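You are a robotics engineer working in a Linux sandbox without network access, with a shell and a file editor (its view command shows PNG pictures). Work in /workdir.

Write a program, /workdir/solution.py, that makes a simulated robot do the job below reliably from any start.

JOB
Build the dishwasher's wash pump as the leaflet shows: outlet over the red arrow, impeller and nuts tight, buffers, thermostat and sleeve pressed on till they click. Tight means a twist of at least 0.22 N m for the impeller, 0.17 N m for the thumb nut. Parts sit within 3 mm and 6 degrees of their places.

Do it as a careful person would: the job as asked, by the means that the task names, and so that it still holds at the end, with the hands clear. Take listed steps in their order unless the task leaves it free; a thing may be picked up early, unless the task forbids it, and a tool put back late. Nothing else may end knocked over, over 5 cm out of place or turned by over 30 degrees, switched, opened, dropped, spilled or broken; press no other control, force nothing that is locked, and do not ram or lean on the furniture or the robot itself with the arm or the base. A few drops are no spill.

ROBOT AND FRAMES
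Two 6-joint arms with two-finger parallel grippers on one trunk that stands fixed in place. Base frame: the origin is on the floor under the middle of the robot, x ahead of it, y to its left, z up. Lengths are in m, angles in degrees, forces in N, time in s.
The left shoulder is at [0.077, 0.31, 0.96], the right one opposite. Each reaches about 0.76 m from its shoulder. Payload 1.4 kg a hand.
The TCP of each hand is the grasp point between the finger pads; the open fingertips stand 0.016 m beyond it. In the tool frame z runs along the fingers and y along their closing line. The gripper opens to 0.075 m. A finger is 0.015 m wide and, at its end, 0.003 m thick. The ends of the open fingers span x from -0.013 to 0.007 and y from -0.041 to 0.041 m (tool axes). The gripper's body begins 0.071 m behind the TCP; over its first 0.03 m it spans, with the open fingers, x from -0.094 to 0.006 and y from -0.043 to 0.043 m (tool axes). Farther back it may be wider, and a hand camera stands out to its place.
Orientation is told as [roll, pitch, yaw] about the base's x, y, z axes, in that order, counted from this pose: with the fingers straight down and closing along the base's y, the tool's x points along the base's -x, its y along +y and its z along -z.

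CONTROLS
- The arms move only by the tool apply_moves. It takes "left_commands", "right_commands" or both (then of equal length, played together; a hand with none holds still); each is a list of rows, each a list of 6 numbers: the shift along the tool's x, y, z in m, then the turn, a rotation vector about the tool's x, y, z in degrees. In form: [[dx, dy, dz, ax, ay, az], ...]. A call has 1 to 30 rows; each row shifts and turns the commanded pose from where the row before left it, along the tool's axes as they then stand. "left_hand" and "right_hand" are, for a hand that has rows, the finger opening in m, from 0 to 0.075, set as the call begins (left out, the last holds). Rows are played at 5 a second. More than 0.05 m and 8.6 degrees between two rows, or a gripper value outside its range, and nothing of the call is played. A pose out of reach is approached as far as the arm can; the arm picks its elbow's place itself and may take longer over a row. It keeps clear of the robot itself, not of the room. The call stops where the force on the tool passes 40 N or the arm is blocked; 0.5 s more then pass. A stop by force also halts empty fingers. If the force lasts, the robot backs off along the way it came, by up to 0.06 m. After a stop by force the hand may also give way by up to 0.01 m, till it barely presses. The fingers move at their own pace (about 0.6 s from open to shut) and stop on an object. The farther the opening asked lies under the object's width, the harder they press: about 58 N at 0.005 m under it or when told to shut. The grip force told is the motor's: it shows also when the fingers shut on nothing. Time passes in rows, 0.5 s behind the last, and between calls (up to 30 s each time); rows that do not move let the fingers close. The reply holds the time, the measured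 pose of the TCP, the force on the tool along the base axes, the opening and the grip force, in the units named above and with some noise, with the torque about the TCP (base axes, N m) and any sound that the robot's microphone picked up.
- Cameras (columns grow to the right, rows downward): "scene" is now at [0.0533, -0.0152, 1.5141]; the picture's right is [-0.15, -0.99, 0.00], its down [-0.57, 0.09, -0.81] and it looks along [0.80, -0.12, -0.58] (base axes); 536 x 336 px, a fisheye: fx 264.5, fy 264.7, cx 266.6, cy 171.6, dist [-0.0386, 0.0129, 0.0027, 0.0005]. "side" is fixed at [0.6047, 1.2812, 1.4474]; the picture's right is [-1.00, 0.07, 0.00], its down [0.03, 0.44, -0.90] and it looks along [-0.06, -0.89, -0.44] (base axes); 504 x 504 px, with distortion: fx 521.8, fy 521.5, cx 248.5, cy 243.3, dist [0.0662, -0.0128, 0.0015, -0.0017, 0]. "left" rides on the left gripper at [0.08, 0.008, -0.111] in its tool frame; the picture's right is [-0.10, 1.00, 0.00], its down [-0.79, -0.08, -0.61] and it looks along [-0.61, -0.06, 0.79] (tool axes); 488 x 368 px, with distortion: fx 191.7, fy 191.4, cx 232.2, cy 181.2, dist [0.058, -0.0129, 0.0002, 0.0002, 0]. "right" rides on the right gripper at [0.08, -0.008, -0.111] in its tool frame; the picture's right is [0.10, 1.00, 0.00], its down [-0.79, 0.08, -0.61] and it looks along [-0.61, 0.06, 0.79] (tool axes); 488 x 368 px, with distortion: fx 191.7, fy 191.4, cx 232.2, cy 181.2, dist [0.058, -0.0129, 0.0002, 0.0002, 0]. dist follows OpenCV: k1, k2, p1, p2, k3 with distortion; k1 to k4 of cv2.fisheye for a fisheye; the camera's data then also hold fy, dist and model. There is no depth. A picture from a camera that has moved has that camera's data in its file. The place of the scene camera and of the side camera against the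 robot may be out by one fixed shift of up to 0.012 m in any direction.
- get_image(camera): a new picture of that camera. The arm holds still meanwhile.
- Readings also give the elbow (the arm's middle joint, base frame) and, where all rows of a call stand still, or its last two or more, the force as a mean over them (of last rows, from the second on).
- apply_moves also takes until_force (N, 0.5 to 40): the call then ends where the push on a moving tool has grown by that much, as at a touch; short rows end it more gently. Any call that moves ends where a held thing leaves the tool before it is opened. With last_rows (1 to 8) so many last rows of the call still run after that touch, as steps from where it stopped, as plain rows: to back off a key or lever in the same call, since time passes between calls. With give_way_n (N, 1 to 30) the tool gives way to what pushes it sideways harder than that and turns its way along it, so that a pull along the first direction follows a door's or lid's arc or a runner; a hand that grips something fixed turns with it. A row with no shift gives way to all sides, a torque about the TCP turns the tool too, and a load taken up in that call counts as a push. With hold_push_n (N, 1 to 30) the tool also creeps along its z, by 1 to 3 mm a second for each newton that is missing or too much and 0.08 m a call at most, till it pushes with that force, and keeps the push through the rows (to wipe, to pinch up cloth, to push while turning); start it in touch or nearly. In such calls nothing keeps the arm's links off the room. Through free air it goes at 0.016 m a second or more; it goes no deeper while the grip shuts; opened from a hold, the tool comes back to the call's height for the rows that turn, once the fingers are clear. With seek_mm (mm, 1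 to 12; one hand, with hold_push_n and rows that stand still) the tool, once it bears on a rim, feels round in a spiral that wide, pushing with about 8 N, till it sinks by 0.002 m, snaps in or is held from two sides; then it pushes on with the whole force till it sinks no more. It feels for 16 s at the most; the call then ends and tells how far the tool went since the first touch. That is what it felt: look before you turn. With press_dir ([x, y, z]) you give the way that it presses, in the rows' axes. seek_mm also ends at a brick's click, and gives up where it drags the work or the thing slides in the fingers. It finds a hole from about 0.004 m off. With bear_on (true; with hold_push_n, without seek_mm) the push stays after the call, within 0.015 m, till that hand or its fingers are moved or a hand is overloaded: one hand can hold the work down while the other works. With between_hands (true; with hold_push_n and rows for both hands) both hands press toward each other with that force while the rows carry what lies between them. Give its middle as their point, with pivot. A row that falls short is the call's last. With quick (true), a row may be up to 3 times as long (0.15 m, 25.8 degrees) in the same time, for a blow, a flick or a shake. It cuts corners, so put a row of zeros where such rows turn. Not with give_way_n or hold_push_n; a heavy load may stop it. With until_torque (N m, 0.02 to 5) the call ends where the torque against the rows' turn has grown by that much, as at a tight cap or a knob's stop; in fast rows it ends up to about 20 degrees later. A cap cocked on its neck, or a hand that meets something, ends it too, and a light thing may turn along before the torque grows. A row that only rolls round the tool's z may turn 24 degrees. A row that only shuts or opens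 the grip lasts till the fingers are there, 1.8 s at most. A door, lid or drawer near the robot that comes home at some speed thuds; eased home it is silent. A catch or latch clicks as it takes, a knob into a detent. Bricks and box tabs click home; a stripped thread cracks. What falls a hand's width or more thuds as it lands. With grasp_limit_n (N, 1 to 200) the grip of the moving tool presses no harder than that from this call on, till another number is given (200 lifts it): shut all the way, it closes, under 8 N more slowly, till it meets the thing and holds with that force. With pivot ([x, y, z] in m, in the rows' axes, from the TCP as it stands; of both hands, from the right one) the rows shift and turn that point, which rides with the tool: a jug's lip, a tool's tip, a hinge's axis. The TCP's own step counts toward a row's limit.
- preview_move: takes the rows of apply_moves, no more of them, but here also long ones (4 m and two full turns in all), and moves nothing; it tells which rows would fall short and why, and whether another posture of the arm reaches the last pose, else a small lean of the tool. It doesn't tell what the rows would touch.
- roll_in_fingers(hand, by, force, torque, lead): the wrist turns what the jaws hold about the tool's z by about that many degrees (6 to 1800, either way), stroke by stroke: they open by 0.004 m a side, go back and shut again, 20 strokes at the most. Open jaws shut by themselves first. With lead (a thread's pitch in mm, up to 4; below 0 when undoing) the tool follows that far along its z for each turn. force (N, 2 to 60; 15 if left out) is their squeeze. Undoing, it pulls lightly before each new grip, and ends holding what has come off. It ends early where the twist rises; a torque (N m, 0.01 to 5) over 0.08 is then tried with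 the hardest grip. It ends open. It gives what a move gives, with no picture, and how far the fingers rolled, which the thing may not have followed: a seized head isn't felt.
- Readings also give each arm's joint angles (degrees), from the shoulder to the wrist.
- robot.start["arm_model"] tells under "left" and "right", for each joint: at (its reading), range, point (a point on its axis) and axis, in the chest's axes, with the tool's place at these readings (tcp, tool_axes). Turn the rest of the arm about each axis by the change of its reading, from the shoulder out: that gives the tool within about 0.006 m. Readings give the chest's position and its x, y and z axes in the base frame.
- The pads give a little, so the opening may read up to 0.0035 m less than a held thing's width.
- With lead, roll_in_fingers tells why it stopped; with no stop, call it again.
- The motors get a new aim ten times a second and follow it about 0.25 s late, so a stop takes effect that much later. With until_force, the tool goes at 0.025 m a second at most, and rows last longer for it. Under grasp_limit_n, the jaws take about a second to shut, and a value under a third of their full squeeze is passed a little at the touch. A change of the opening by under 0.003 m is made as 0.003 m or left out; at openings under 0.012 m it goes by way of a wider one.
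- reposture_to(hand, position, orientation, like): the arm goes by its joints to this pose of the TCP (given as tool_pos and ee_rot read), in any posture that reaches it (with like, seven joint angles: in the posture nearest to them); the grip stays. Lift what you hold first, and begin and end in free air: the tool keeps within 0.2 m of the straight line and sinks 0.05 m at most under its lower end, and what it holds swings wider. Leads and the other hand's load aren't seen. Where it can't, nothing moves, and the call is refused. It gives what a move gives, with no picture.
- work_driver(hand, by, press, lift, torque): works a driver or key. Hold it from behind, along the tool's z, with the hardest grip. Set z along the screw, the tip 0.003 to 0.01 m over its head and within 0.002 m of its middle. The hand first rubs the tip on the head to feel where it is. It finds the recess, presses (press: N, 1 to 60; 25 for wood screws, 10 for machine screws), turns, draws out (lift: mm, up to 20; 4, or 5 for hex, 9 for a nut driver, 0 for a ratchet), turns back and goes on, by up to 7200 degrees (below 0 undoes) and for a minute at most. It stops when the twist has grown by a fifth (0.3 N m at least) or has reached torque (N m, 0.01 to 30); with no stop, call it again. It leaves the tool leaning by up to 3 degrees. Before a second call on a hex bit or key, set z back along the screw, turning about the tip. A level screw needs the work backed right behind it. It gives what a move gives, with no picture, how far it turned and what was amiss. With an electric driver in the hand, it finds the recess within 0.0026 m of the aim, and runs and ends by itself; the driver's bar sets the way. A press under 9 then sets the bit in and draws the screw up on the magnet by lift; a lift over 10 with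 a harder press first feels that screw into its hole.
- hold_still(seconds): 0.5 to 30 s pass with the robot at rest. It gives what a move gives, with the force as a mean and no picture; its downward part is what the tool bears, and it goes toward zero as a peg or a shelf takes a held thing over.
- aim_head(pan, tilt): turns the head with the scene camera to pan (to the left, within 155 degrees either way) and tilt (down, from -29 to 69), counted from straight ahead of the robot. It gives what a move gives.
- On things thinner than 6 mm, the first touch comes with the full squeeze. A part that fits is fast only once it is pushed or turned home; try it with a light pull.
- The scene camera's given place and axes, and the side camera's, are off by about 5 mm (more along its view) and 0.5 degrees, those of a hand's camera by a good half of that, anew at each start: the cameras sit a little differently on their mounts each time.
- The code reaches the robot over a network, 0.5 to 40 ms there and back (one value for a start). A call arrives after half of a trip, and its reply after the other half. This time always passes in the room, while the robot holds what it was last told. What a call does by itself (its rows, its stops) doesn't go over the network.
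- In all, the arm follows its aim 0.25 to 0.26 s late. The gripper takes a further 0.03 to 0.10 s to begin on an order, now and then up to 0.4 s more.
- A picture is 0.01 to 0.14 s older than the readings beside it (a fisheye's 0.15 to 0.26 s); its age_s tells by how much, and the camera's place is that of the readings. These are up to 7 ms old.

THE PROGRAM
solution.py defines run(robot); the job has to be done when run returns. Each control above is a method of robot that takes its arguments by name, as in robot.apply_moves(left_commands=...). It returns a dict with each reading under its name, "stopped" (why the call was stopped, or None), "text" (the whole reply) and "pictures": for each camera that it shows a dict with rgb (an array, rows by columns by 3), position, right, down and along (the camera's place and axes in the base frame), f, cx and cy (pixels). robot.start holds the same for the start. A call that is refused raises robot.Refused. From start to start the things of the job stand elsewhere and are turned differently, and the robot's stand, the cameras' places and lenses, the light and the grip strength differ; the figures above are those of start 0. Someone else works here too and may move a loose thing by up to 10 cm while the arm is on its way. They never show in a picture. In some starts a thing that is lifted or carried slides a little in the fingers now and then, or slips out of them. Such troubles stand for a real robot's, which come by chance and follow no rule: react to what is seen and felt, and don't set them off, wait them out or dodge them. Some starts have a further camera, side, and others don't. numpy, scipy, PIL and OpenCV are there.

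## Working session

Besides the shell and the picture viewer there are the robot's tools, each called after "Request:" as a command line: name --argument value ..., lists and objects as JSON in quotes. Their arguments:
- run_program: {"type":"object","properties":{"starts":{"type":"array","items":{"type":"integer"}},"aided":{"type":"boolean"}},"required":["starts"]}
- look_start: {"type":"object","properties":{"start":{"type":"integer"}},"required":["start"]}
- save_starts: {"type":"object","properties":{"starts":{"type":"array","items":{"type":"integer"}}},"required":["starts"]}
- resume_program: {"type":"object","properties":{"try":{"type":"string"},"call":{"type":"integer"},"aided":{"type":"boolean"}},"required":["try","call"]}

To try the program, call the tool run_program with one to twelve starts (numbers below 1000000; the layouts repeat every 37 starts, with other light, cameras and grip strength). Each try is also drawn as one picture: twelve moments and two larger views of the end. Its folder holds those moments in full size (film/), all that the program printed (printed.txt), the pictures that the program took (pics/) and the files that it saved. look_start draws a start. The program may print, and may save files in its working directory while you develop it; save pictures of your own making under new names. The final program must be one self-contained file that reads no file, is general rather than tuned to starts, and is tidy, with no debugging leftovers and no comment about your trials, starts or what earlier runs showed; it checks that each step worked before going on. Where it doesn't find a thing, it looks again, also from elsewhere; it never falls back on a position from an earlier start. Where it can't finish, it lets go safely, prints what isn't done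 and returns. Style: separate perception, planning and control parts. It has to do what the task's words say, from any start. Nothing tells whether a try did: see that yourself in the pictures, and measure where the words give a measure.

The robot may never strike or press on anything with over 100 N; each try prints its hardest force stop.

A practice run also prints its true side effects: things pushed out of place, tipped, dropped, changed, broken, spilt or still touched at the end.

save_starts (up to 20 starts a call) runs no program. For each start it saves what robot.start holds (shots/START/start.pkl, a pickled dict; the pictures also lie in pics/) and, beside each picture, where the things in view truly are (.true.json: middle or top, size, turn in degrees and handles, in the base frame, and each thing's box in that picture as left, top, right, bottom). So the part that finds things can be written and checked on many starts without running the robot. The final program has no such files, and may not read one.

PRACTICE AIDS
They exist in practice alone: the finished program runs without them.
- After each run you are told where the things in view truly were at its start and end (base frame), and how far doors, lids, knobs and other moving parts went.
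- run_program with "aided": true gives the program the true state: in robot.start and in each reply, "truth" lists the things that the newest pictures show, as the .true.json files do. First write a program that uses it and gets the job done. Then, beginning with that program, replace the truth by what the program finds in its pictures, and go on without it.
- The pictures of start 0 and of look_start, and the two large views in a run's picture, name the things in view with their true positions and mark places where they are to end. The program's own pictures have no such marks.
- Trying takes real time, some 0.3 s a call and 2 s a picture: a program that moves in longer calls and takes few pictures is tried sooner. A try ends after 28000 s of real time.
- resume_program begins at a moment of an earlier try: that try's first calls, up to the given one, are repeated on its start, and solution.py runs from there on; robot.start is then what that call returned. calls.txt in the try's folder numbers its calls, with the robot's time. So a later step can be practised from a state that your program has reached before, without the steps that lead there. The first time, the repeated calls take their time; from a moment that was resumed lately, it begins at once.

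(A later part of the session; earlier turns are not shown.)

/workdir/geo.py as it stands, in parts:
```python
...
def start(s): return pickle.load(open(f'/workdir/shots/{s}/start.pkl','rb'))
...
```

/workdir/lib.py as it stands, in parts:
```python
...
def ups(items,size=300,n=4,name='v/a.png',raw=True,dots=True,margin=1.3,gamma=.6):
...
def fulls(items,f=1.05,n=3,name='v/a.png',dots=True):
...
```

```bash
cd /workdir && export OMP_NUM_THREADS=1 OPENBLAS_NUM_THREADS=1; sed -n 128,149p src/a_geometry.py; python - <<'E'
from lib import *
print([j['range'] for j in start(0)['arm_model']['left']['joints']] if 'joints' in start(0)['arm_model']['left'] else start(0)['arm_model']['left'])
fulls([('017_start38',[910])],f=1.6,name='v/b.png')
ups([('017_start57',[947,948,951,952,1207,1208])],size=300,n=4,margin=1.15)
E
awk '$1>=899 && $1<=990' runs/017_start57/notes.txt | grep -v "creep\|turns" | cut -c1-150 | head -70
```

```text
def tilt_of(a):
    return np.arccos(np.clip(a[2, 2], -1, 1))


def is_tipped(a):
    return tilt_of(a) > 60 * DEG


def is_lying(a):
    return abs(a[2, 2]) < .5


def hand_axes(heading, lean):
    """Tool axes for fingers that point down and lean forward, toward the heading."""
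    return rotation(Z * heading) @ rotation(-Y * lean) @ FINGERS_DOWN


def shoulder(side):
    return np.array([60., 300. * SIGN[side], 960.])


def chain(side, q):
{'at': [-30.96, 5.87, 0.0, 93.6, 80.4, 90.53, -30.87], 'range': [[-148.0, 173.0], [-88.0, 118.0], [0.0, 0.0], [2.0, 175.0], [-88.0, 88.0], [2.0, 178.0], [-118.0, 118.0]], 'point': [[0.06, 0.3, -0.0409], [0.0772, 0.3103, 0.0], [0.0772, 0.3103, 0.0], [0.1003, 0.3242, 0.2626], [0.316, 0.4535, 0.2815], [0.35, 0.474, 0.2076], [0.316, 0.454, 0.1722]], 'axis': [[0.0, 0.0, -1.0], [-0.5144, 0.8576, 0.0], [0.0, 0.0, 0.0], [-0.5144, 0.8576, 0.0], [-0.5144, 0.8576, 0.0], [0.8576, 0.5144, 0.0022], [0.0029, -0.009, 1.0]], 'slides': [False, False, False, False, False, False, False], 'tcp': [0.2717, 0.4551, 0.0413], 'tool_axes': [[-1.0, -0.0016, 0.0028], [-0.0016, 1.0, 0.009], [-0.0029, 0.009, -1.0]]}
 899  948.6 look right {guide ring:0.30}
 899  948.6 RESULT guide ring merit 0.60 [ 0.09 -0.35 -0.43] [-0.13 -0.65  0.  ] z 89.18 
 899  948.6 STEP 11 housing 2333.35 156.03
 899  948.6 plan housing right 12.61 motor lean 36.00
 901  952.3 look right {housing:0.38}
 903  953.8 look right {housing:0.40}
 905  956.2 at grip housing [ 0.79  0.34 -0.64] [-0.47 -0.46  0.78]
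 906  957.4 gripped housing 28.60 50.30
 907  958.5 astray right [-0.02 -2.85 -0.28 -0.61  0.45  0.25]
 910  960.2 look right {housing:0.35}
 910  960.2 in hand [-0.02 -0.11  0.5 ] [-0.44  0.25 -0.79]
 913  968.6 look left {housing:0.58 motor:-1.00}
 914  968.6 look right {housing:0.37 motor:-1.00}
 914  968.6 brought [ 3.71 -0.29 14.39] [ 0.89 -1.   -0.36] ['0.58', '0.37'] []
 915  970.4 steer 49.61 h 51.04 [3.42 2.28] [ 1.06 -0.74 -0.14] [ 2.2  2.3 -0.3]
 916  971.4 steer 37.04 h 38.09 [2.34 2.53] [ 0.68 -0.2   0.29] [2.7 1.8 0. ]
 917  972.3 steer 25.60 h 26.00 [2.39 0.33] [ 0.01  0.24 -0.05] [2.6 2.7 0.4]
 918  972.3 look left {housing:0.42}
 919  972.3 look right {housing:0.35}
 920  974.1 steer 22.60 h 22.56 [1.15 0.85] [0.28 0.62 0.01] [2.4 3.3 0.3]
 921  974.8 steer 22.60 h 22.21 [1.05 0.95] [0.32 0.58 0.02] [ 1.2  0.7 -0.5]
 922  975.5 steer 22.60 h 22.45 [ 0.26 -0.13] [0.15 0.89 0.02] [-0.6  0.9 -0.6]
 923  975.5 look left {housing:0.41}
 924  975.5 look right {housing:0.35}
 925  977.3 steer 19.80 h 19.77 [0.22 0.12] [ 0.16  0.99 -0.28] [ 0.7  0.8 -0.9]
 926  978.1 steer 19.80 h 19.92 [-0.46  0.31] [ 0.1   1.14 -0.12] [ 1.9  1.8 -1.1]
 927  978.8 steer 19.80 h 18.73 [ 0.75 -0.36] [-0.12  0.92 -0.08] [ 2.   1.7 -0.9]
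 928  979.6 steer 19.80 h 18.51 [0.09 0.47] [-0.05  0.88  0.04] [ 0.  -0.6 -0.8]
 929  980.5 steer 16.01 h 15.31 [ 0.22 -0.43] [-0.4   1.01 -0.09] [-0.1 -1.7 -0.7]
 930  981.5 steer 12.81 h 13.89 [-1.   -0.44] [-0.44  1.07  0.  ] [-0.3  0.  -0.3]
 930  981.5 THREADED housing
 931  982.4 steer 5.89 h 8.02 [-1.28 -0.64] [-0.26  0.71 -0.02] [-0.5 -1.1  0.8]
 932  983.4 steer 0.02 h 7.90 [-0.85 -0.9 ] [-0.19  0.76 -0.05] [-1.1 -0.3  3.7]
 933  984.7 wiggle 0 h 7.46 at [ 1.78 -0.7 ] for [0.96 0.  ] pull 1.20 [-4.4  -2.29  1.53]
 934  986.0 wiggle 1 h 7.53 at [-0.05  0.78] for [-0.87  0.52] pull 0.96 [0.78 0.58 4.13]
 935  987.4 wiggle 2 h 7.19 at [ 1.54 -0.52] for [ 0.5  -0.95] pull 1.15 [-2.59 -1.76  2.47]
 936  988.7 wiggle 3 h 7.54 at [0.1  0.92] for [0.06 1.13] pull 1.18 [-4.   -5.38  0.2 ]
 937  990.1 wiggle 4 h 7.21 at [ 1.29 -0.87] for [-0.67 -0.98] pull 1.23 [-1.5  -0.02  4.13]
 938  991.4 wiggle 5 h 7.29 at [0.81 0.63] for [1.13 0.52] pull 1.48 [-4.63 -4.68  1.78]
 939  992.8 wiggle 6 h 6.93 at [-0.53  0.47] for [-1.3   0.14] pull 1.44 [ 0.72 -0.14  4.39]
 940  994.1 wiggle 7 h 7.19 at [ 1.69 -0.76] for [ 1.08 -0.82] pull 1.69 [-6.13 -3.66  2.29]
 941  995.4 wiggle 8 h 7.18 at [-0.33  0.76] for [-0.53  1.32] pull 1.56 [-2.67 -3.95  2.86]
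 942  996.8 wiggle 9 h 7.17 at [ 1.41 -1.2 ] for [-0.24 -1.45] pull 1.71 [0.81 3.41 4.89]
 943  998.1 wiggle 10 h 7.16 at [-0.21  1.36] for [0.99 1.17] pull 1.77 [-5.31 -6.85  1.84]
 944  999.5 wiggle 11 h 6.74 at [ 0.14 -0.78] for [-1.51 -0.51] pull 1.65 [0.75 0.5  4.21]
 944  999.5 down 6.74
 946 1006.2 press 3.00 [-0.28 -0.49  6.15] [ 0.06  0.28 -0.57] [ 0.12 -0.06  0.12]
 947 1007.1 eased [1.5 1.3 2.7]
 950 1009.0 look right {housing:0.42}
 952 1010.7 look right {housing:0.39}
 952 1010.7 RESULT housing merit 0.42 [ 0.1  -0.22  7.62] [-0.54  0.94  0.16] z 78.13 
 955 1021.4 look left {housing:0.44}
 957 1022.8 look left {housing:0.44}
 961 1026.7 at grip housing [-0.08  0.15 -0.95] [-0.62  0.    2.26]
 962 1027.8 gripped housing 28.60 50.30
 963 1028.8 steer -0.77 h 6.76 [-0.72 -0.45] [-0.67  1.08 -0.46] [-1.   0.7  3.9]
 964 1030.1 wiggle 0 h 6.88 at [1.23 0.48] for [0.96 0.  ] pull 1.20 [-4.53  3.31  1.73]
 965 1031.4 wiggle 1 h 5.71 at [0.09 0.2 ] for [-0.87  0.52] pull 1.29 [ 3.16 -1.88  5.26]
 966 1032.8 wiggle 2 h 5.62 at [ 0.26 -0.6 ] for [ 0.5  -0.95] pull 1.58 [-4.58  3.16  1.96]
 967 1034.1 wiggle 3 h 5.34 at [0.66 1.57] for [0.06 1.13] pull 1.70 [ 2.1  -4.23  5.13]
 968 1035.5 wiggle 4 h 5.60 at [-0.07 -0.53] for [-0.67 -0.98] pull 1.59 [0.46 1.23 4.6 ]
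 969 1036.8 wiggle 5 h 5.51 at [1.51 2.  ] for [1.13 0.52] pull 1.80 [-0.32 -1.7   5.25]
 970 1038.1 wiggle 6 h 5.78 at [-0.19 -0.38] for [-1.3   0.14] pull 1.42 [ 4.1  -2.06  6.43]
 971 1039.5 wiggle 7 h 6.77 at [1.84 0.38] for [ 1.08 -0.82] pull 1.61 [-5.18  2.05  3.1 ]
 972 1040.8 wiggle 8 h 5.64 at [0.52 1.15] for [-0.53  1.32] pull 1.51 [ 5.43 -3.21  5.62]
 973 1042.2 wiggle 9 h 6.57 at [ 0.4  -0.77] for [-0.24 -1.45] pull 1.82 [-1.96  2.68  2.89]
 974 1043.5 wiggle 10 h 6.09 at [1.31 2.04] for [0.99 1.17] pull 2.07 [ 0.86 -4.26  5.59]
 975 1044.8 wiggle 11 h 6.55 at [ 0.17 -0.67] for [-1.51 -0.51] pull 1.80 [ 1.94 -0.36  5.21]
 975 1044.8 down 6.55
 976 1046.2 press 3.00 [ 2.6  -1.61  8.39] [ 0.34  0.74 -0.16] [ 0.06 -0.11  0.07]
```

View /workdir/v/a.png

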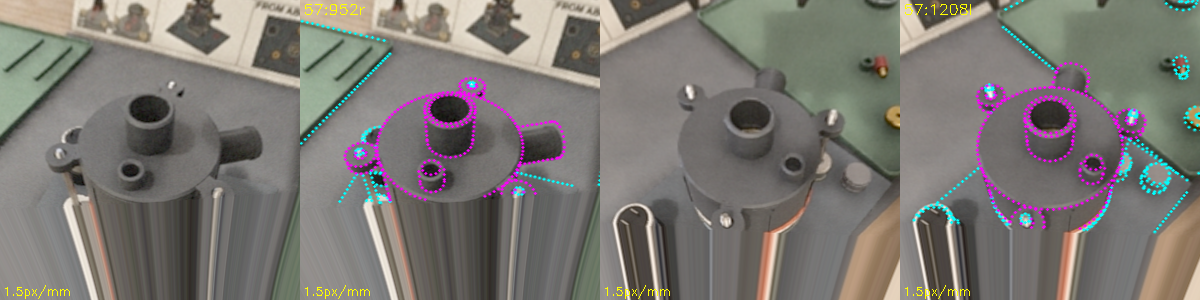

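View /workdir/v/b.png

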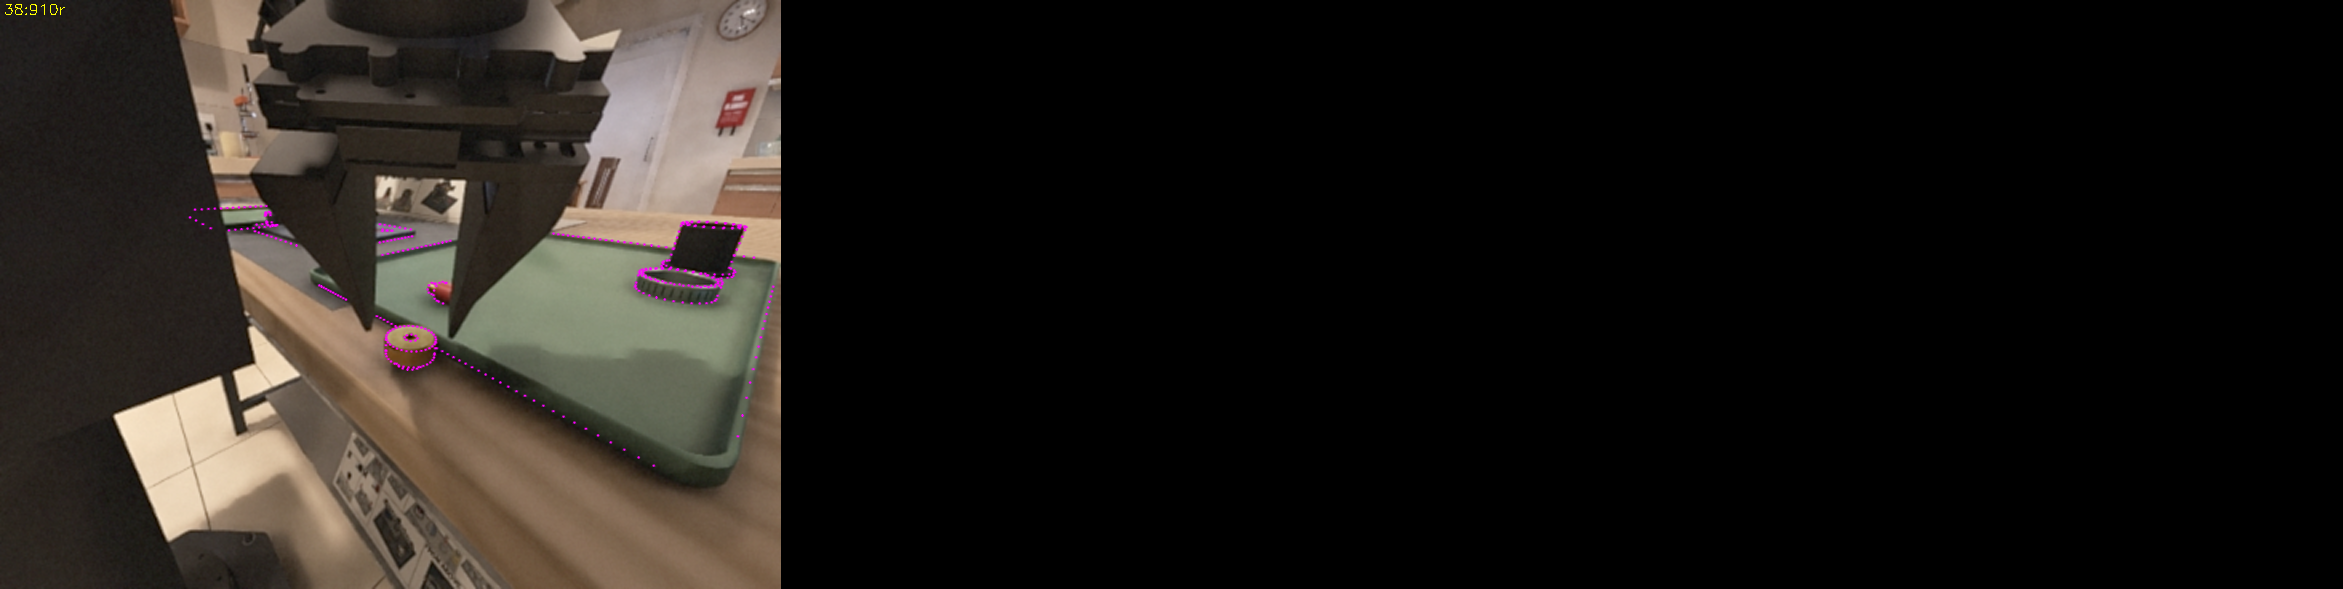

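```bash
cd /workdir && for d in runs/01[457]_*; do echo -n "${d#runs/} "; sed -n '/STEP 11/,/STEP 12/p' $d/notes.txt | awk '/wiggle/{printf "%.0f ", $6} /down/{printf "| down %s ", $4}' | cut -c1-150; echo; done | grep -v "^[0-9_a-z]* *$"; awk '$1>=1183 && $1<=1204' runs/017_start57/notes.txt | grep -v "creep\|turns" | cut -c1-120; for x in "47 56" "47 168" "60 619" "51 664" "70 58" "68 358"; do set -- $x; echo "== $x"; awk -v n=$2 '$1>=n-12 && $1<=n' runs/017_start$1/notes.txt | grep -E "plan|in hand|brought|refit|look|TROUBLE|gripped" | cut -c1-130 | tail -7; done
```

```text
014_start2 | down 1.83 | down -0.86 | down 5.93 
014_start3 8 | down 1.09 | down 1.89 5 | down 5.06 | down 3.29 
014_start7 | down 0.37 | down -0.19 
014_start9 5 | down 1.24 | down 3.16 | down -1.58 
015_start15 | down the | down 1.77 
015_start2 | down 1.93 
015_start22 | down 2.77 
015_start7 | down 0.96 
015_start9 | down 1.40 
017_start38 | down 2.62 
017_start43 2 | down 1.06 
017_start46 | down 1.79 
017_start47 | down 2.11 
017_start51 | down 1.24 
017_start57 7 8 7 8 7 7 7 7 7 7 7 7 | down 6.74 7 6 6 5 6 6 6 7 6 7 6 7 | down 6.55 6 5 5 5 5 5 5 6 5 5 6 6 | down 5.77 6 6 6 6 6 6 6 6 5 6 6 6 | down 5.62 6 6 6 
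017_start59 | down 1.22 
017_start60 | down 3.09 
017_start68 | down 1.74 
017_start70 | down 2.98 
1183 1274.5 wiggle 0 h 4.73 at [0.81 0.49] for [0.96 0.  ] pull 1.20 [ 1.76 -2.66  5.39]
1184 1275.9 wiggle 1 h 4.92 at [-0.22 -0.53] for [-0.87  0.52] pull 1.07 [ 4.67 -2.04  4.52]
1185 1277.2 wiggle 2 h 4.79 at [ 0.47 -0.32] for [ 0.5  -0.95] pull 1.27 [-2.54  1.46  3.35]
1186 1278.5 wiggle 3 h 4.55 at [0.33 0.94] for [0.06 1.13] pull 1.38 [ 1.53 -2.47  4.2 ]
1187 1279.9 wiggle 4 h 5.02 at [-0.66 -1.27] for [-0.67 -0.98] pull 1.45 [2.34 0.94 4.02]
1188 1281.2 wiggle 5 h 4.24 at [0.74 1.48] for [1.13 0.52] pull 1.38 [-3.74  0.62  3.  ]
1189 1282.6 wiggle 6 h 5.12 at [-0.57 -1.1 ] for [-1.3   0.14] pull 1.26 [ 2.93 -1.33  4.09]
1190 1283.9 wiggle 7 h 4.65 at [0.68 0.72] for [ 1.08 -0.82] pull 1.24 [-4.29  1.7   2.29]
1191 1285.2 wiggle 8 h 4.54 at [-0.11  0.3 ] for [-0.53  1.32] pull 1.28 [ 4.44 -2.95  5.21]
1192 1286.6 wiggle 9 h 4.62 at [-0.5  -1.26] for [-0.24 -1.45] pull 1.53 [-3.05  3.99  2.23]
1193 1287.9 wiggle 10 h 4.47 at [0.73 1.67] for [0.99 1.17] pull 1.58 [-1.55 -1.34  2.98]
1194 1289.3 wiggle 11 h 5.00 at [-0.58 -1.  ] for [-1.51 -0.51] pull 1.49 [1.81 0.24 3.75]
1194 1289.3 down 5.00
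1195 1290.6 press 3.00 [ 1.58 -0.3   6.68] [ 0.01  0.36 -0.66] [ 0.23 -0.05 -0.03]
1196 1292.0 press 6.50 [0.68 0.15 9.43] [-0.47  0.23 -1.74] [ 0.31  0.07 -0.05]
1197 1293.3 press 9.35 [ 2.04 -0.71 13.59] [-0.42  0.58 -2.56] [ 0.25 -0.01 -0.03]
1198 1294.7 press 10.76 [ 2.23 -0.73 15.24] [-0.97  0.43 -3.06] [ 0.28  0.03 -0.06]
1199 1296.0 press 11.76 [-0.86  0.45 14.58] [-1.2   0.62 -3.84] [ 0.17  0.01 -0.08]
1200 1297.3 press 12.89 [ 0.97  1.26 15.69] [-1.09  0.03 -7.76] [ 0.09 -0.11 -0.16]
1201 1298.7 press 13.89 [-0.93  1.79 18.05] [-1.2   0.49 -8.27] [ 0.08  0.02 -0.11]
1203 1300.5 eased [-2.3  1.   0. ]
== 47 56
  44   68.2 look right {buffer:0.44}
  46   69.6 look right {buffer:0.28}
  54   76.7 gripped buffer 18.90 34.20
  56   77.8 look right {buffer:0.27}
  56   77.8 in hand [-1.01  0.06  0.49] [-0.74 -2.32 -2.36]
  56   77.8 TROUBLE the buffer sits badly in the fingers
== 47 168
 159  188.5 refit capacitor 0.39 0.61 [ 2.24  1.    0.04  0.   -0.03  3.81]
 159  188.5 look right {capacitor:0.61}
 161  189.8 look right {capacitor:0.58}
 166  195.2 gripped capacitor 26.90 26.70
 168  196.4 look right {capacitor:0.42}
 168  196.4 in hand [-2.47 -0.08  0.16] [-0.06 -3.31  0.09]
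 168  196.4 TROUBLE the capacitor sits badly in the fingers
== 60 619
 609  666.4 look left {guide ring:0.57}
 611  667.8 look left {guide ring:0.55}
 614  669.4 look left {guide ring:0.53}
 617  673.0 gripped guide ring 71.60 16.30
 619  674.1 look left {guide ring:0.56}
 619  674.1 in hand [-0.01 -0.07 -0.61] [-0.24 -0.01 -3.29]
 619  674.1 TROUBLE the guide ring sits badly in the fingers
== 51 664
 653  710.1 look left {guide ring:0.65}
 662  718.7 gripped guide ring 71.30 17.80
 664  719.8 look left {guide ring:0.57}
 664  719.8 in hand [-0.19 -0.02 -0.94] [-0.99  1.34 -4.59]
 664  719.8 TROUBLE the guide ring sits badly in the fingers
== 70 58
  57   80.9 look left {buffer:0.44 motor:0.57}
  58   80.9 refit motor 0.36 0.59 [ 0.35 11.09 -0.13 -0.   -0.05 -0.08]
  58   80.9 refit capacitor 0.11 0.43 [-1.62  6.77 -0.02 -0.01 -0.05 -4.9 ]
  58   80.9 refit nut 0.10 0.43 [ 0.12  7.02  0.06  0.    0.06 -0.84]
  58   80.9 look right {buffer:0.35 motor:0.59}
  58   80.9 brought [-2.35 18.61  1.82] [ 0.46  0.02 -0.  ] ['0.44', '0.35'] ['0.57', '0.59']
  58   80.9 TROUBLE the buffer has shifted in the fingers
== 68 358
 347  395.8 look left {spring seal:0.65}
 352  401.5 gripped spring seal 21.20 33.20
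 354  402.7 look left {spring seal:0.59}
 354  402.7 in hand [ 0.47 -0.01  1.11] [ 0.33 -0.46  1.32]
 358  416.4 look left {spring seal:0.44 motor:-1.00}
 358  416.4 brought [ 148.39 -521.3  -102.25] [ 0.17 -0.02 -0.  ] ['0.44'] []
 358  416.4 TROUBLE the spring seal has shifted in the fingers
```

```bash
cd /workdir; ls; wc -l src/*.py; cat src/a_geometry.py
```

```text
__pycache__
an1.py
an10.py
an2.py
an3.py
an4.py
an5.py
an6.py
an7.py
an8.py
an9.py
b1.py
b2.py
ba0.py
cal1.py
col1.py
cv1.py
dbg1.py
det1.py
det2.py
df2.py
df3.py
dimfit.py
dims.py
dk.py
dr.py
e1.py
e2.py
ed.py
fake.py
fake2.py
fing.py
fit0.pkl
g.sh
g1.py
g2.py
geo.py
hous.pkl
hous2.pkl
lib.py
m1.py
m2.py
mk.sh
o0.txt
o1.txt
pics
pl1.py
q1.py
runs
shots
solution.py
src
src_old1
src_old2
src_old3
src_old4
start0
t1.py
t2.py
t3.py
t4.py
t5.py
t6.py
tab.py
tmp
v
v1.py
x10.py
x2.py
x3.py
x4.py
x5.py
x6.py
x7.py
x8.py
x9.py
xc.py
   227 src/a_geometry.py
   298 src/b_models.py
   237 src/c_world.py
   259 src/d_vision.py
    49 src/dev.py
   318 src/e_find.py
   519 src/f_plan.py
   167 src/g_control.py
   204 src/h_moves.py
   411 src/i_skills.py
   326 src/j_job.py
    61 src/xlib.py
  3076 total
"""Assembles the dishwasher's wash pump with two arms.

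Lengths are in mm and angles in radians, except where a name or a comment says degrees.
Poses are 4 x 4 matrices; a twist is (shift of the origin, turn).

Parts of the file: geometry, models, perception, planning, control, skills, the job.
"""
import contextlib
import itertools
from collections import namedtuple

import cv2
import numpy as np
from scipy.spatial import ConvexHull, cKDTree
from scipy.spatial.transform import Rotation

# =============================================================================================
# Geometry and kinematics
# =============================================================================================

DEG = np.pi / 180
X, Y, Z = np.eye(3)
SIGN = {'left': 1, 'right': -1}
OTHER = {'left': 'right', 'right': 'left'}
FINGERS_DOWN = np.diag([-1., 1., -1.])
JOINT_AXES = (Z, Y, Y, Y, X, Z)
LINKS = np.array([(20, 0, 0), (0, 0, 264), (245, 0, 60), (0, 0, -74), (0, 0, 0), (-44, 0, -166.3)])
JOINT_LOW = np.array([-130, -85, -60, -176, -86, -116]) * DEG
JOINT_HIGH = np.array([130, 100, 84, -3, 86, 116]) * DEG
STIFFNESS = np.array([1.25, 1.25, 1.25, .29, .29, .29]) / DEG  # N m per radian
STRETCH = 507.0  # from the shoulder to the wrist, with the elbow still a little bent


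class Trouble(Exception):
    """A step did not work out."""


class Crowded(Trouble):
    """The robot found no room for a move."""


class Slipped(Trouble):
    """A held thing has left the fingers, or seems to have."""


class Lost(Trouble):
    """A thing is nowhere in sight."""


def norm(vectors):
    return np.sqrt(np.sum(np.square(vectors), axis=-1))


def skew(v):
    return np.array([[0, -v[2], v[1]], [v[2], 0, -v[0]], [-v[1], v[0], 0]])


def rotation(vector):
    return cv2.Rodrigues(np.array(vector, float))[0]


def rotation_vector(matrix):
    return Rotation.from_matrix(matrix).as_rotvec()


def pose(place=(0, 0, 0), axes=None):
    result = np.eye(4)
    result[:3, 3] = place
    if axes is not None:
        result[:3, :3] = axes
    return result


def turned(vector):
    return pose(axes=rotation(vector))


def inverse(a):
    return pose(-a[:3, :3].T @ a[:3, 3], a[:3, :3].T)


def transform(a, points):
    return np.asarray(points, float) @ a[:3, :3].T + a[:3, 3]


def raised(a, height):
    return pose(Z * height) @ a


def between(a, b, share):
    turn = rotation_vector(b[:3, :3] @ a[:3, :3].T)
    return pose(a[:3, 3] + share * (b[:3, 3] - a[:3, 3]), rotation(turn * share) @ a[:3, :3])


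def difference(goal, a):
    """Shift and turn that bring pose a to the goal."""
    return np.r_[goal[:3, 3] - a[:3, 3], rotation_vector(goal[:3, :3] @ a[:3, :3].T)]


def twist_at(point):
    """Matrix that expresses a twist as the shift of the given point and the turn."""
    result = np.eye(6)
    result[:3, 3:] = -skew(point)
    return result


def wrap(angle):
    return (angle + np.pi) % (2 * np.pi) - np.pi


def polar(radius, angle, height=0.):
    angle = np.asarray(angle, float)
    return np.stack([radius * np.cos(angle), radius * np.sin(angle), height + 0 * angle], -1)


def ring(radius, height=0., count=10):
    return polar(radius, np.arange(count) * 2 * np.pi / count, height)


def bearing(vector):
    return np.arctan2(vector[1], vector[0])


def sine_between(a, b):
    return norm(np.cross(a, b)) / norm(a) / norm(b)


def tilt_of(a):
    return np.arccos(np.clip(a[2, 2], -1, 1))


def is_tipped(a):
    return tilt_of(a) > 60 * DEG


def is_lying(a):
    return abs(a[2, 2]) < .5


def hand_axes(heading, lean):
    """Tool axes for fingers that point down and lean forward, toward the heading."""
    return rotation(Z * heading) @ rotation(-Y * lean) @ FINGERS_DOWN


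def shoulder(side):
    return np.array([60., 300. * SIGN[side], 960.])


def chain(side, q):
    """Tool pose, joint places and joint axes for joint angles q."""
    place, axes = shoulder(side), np.eye(3)
    places, directions = np.empty((6, 3)), np.empty((6, 3))
    for k in range(6):
        places[k], directions[k] = place, axes @ JOINT_AXES[k]
        axes = axes @ rotation(JOINT_AXES[k] * q[k])
        place = place + axes @ LINKS[k]
    return pose(place, axes @ FINGERS_DOWN), places, directions


def forward(side, q):
    return chain(side, q)[0]


def jacobian(side, q, point=None):
    """Shift of a point that rides with the tool (the TCP if none), and turn, for each joint."""
    tool, places, directions = chain(side, q)
    point = tool[:3, 3] if point is None else point
    return np.vstack([np.cross(directions, point - places).T, directions.T])


def solve_joints(side, tool):
    """Joint angles for a tool pose, and how far it lies inside the arm's range (about mm)."""
    axes = tool[:3, :3] @ FINGERS_DOWN
    wrist = tool[:3, 3] - axes @ LINKS[5] - shoulder(side)
    swing = bearing(wrist)
    axes = rotation(-Z * swing) @ axes
    pitch, sway = np.arctan2(axes[0, 2], axes[2, 2]), -np.arcsin(np.clip(axes[1, 2], -1, 1))
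    roll = bearing((rotation(Y * pitch) @ rotation(X * sway)).T @ axes[:, 0])
    out = np.hypot(*wrist[:2]) - LINKS[0, 0] - LINKS[3, 2] * np.sin(pitch)
    up = wrist[2] - LINKS[3, 2] * np.cos(pitch)
    upper, lower, span = norm(LINKS[1]), norm(LINKS[2]), np.hypot(out, up)
    bend = np.arccos(np.clip((span ** 2 - upper ** 2 - lower ** 2) / (2 * upper * lower), -1, 1))
    lift = np.arctan2(out, up) - np.arctan2(lower * np.sin(bend), upper + lower * np.cos(bend))
    elbow = bend - np.arctan2(LINKS[2, 0], LINKS[2, 2])
    q = np.array([swing, lift, elbow, pitch - lift - elbow, sway, roll])
    return q, min(STRETCH - span, np.min(np.minimum(q - JOINT_LOW, JOINT_HIGH - q)) / DEG)


def gravity_torques(side, q):
    """Rough torques (N m) that the arm's own weight puts on its joints."""
    tool, places, directions = chain(side, q)
    masses = ((1, (places[1] + places[2]) / 2, 1.0), (2, (places[2] + places[3]) / 2, 0.9),
              (2, places[3], 0.4), (5, transform(tool, (-30, 0, -130)), 1.1))
    torques = np.zeros(6)
    for last, centre, kilograms in masses:
        arm = centre - places[:last + 1]
        axes = directions[:last + 1]
        torques[:last + 1] += kilograms * 9.81e-3 * (arm[:, 0] * axes[:, 1] - arm[:, 1] * axes[:, 0])
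    return torques


def lead_for(side, q, force, point):
    """How far the joints' aims must lie ahead of q to push with a force at a point of the tool."""
    slope = jacobian(side, q, transform(forward(side, q), point))
    return slope[:3].T @ force / 1000 / STIFFNESS


def reported_tool(reply, side):
    axes = Rotation.from_euler('xyz', reply[side + '_ee_rot'], degrees=True).as_matrix()
    return pose(np.multiply(reply[side + '_tool_pos'], 1000), axes @ FINGERS_DOWN)


def reported_joints(reply, side):
    """Joint angles that agree best with both the rounded tool pose and the rounded angles."""
    a, s = reply[side + '_joint angles'], SIGN[side]
    q = np.array([-s * a[0], a[1], a[3] - 90, a[4] - 90, s * (a[5] - 90), s * a[6]]) * DEG
    weights = np.repeat([.6, 1 / DEG], 3)
    slope = jacobian(side, q) * weights[:, None]
    miss = difference(reported_tool(reply, side), forward(side, q)) * weights
    return q + np.linalg.solve(slope.T @ slope + np.eye(6) / DEG ** 2, slope.T @ miss)


def reported_camera(picture):
    axes = np.column_stack([picture['right'], picture['down'], picture['along']])
    return pose(np.multiply(picture['position'], 1000), Rotation.from_matrix(axes).as_matrix())
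```

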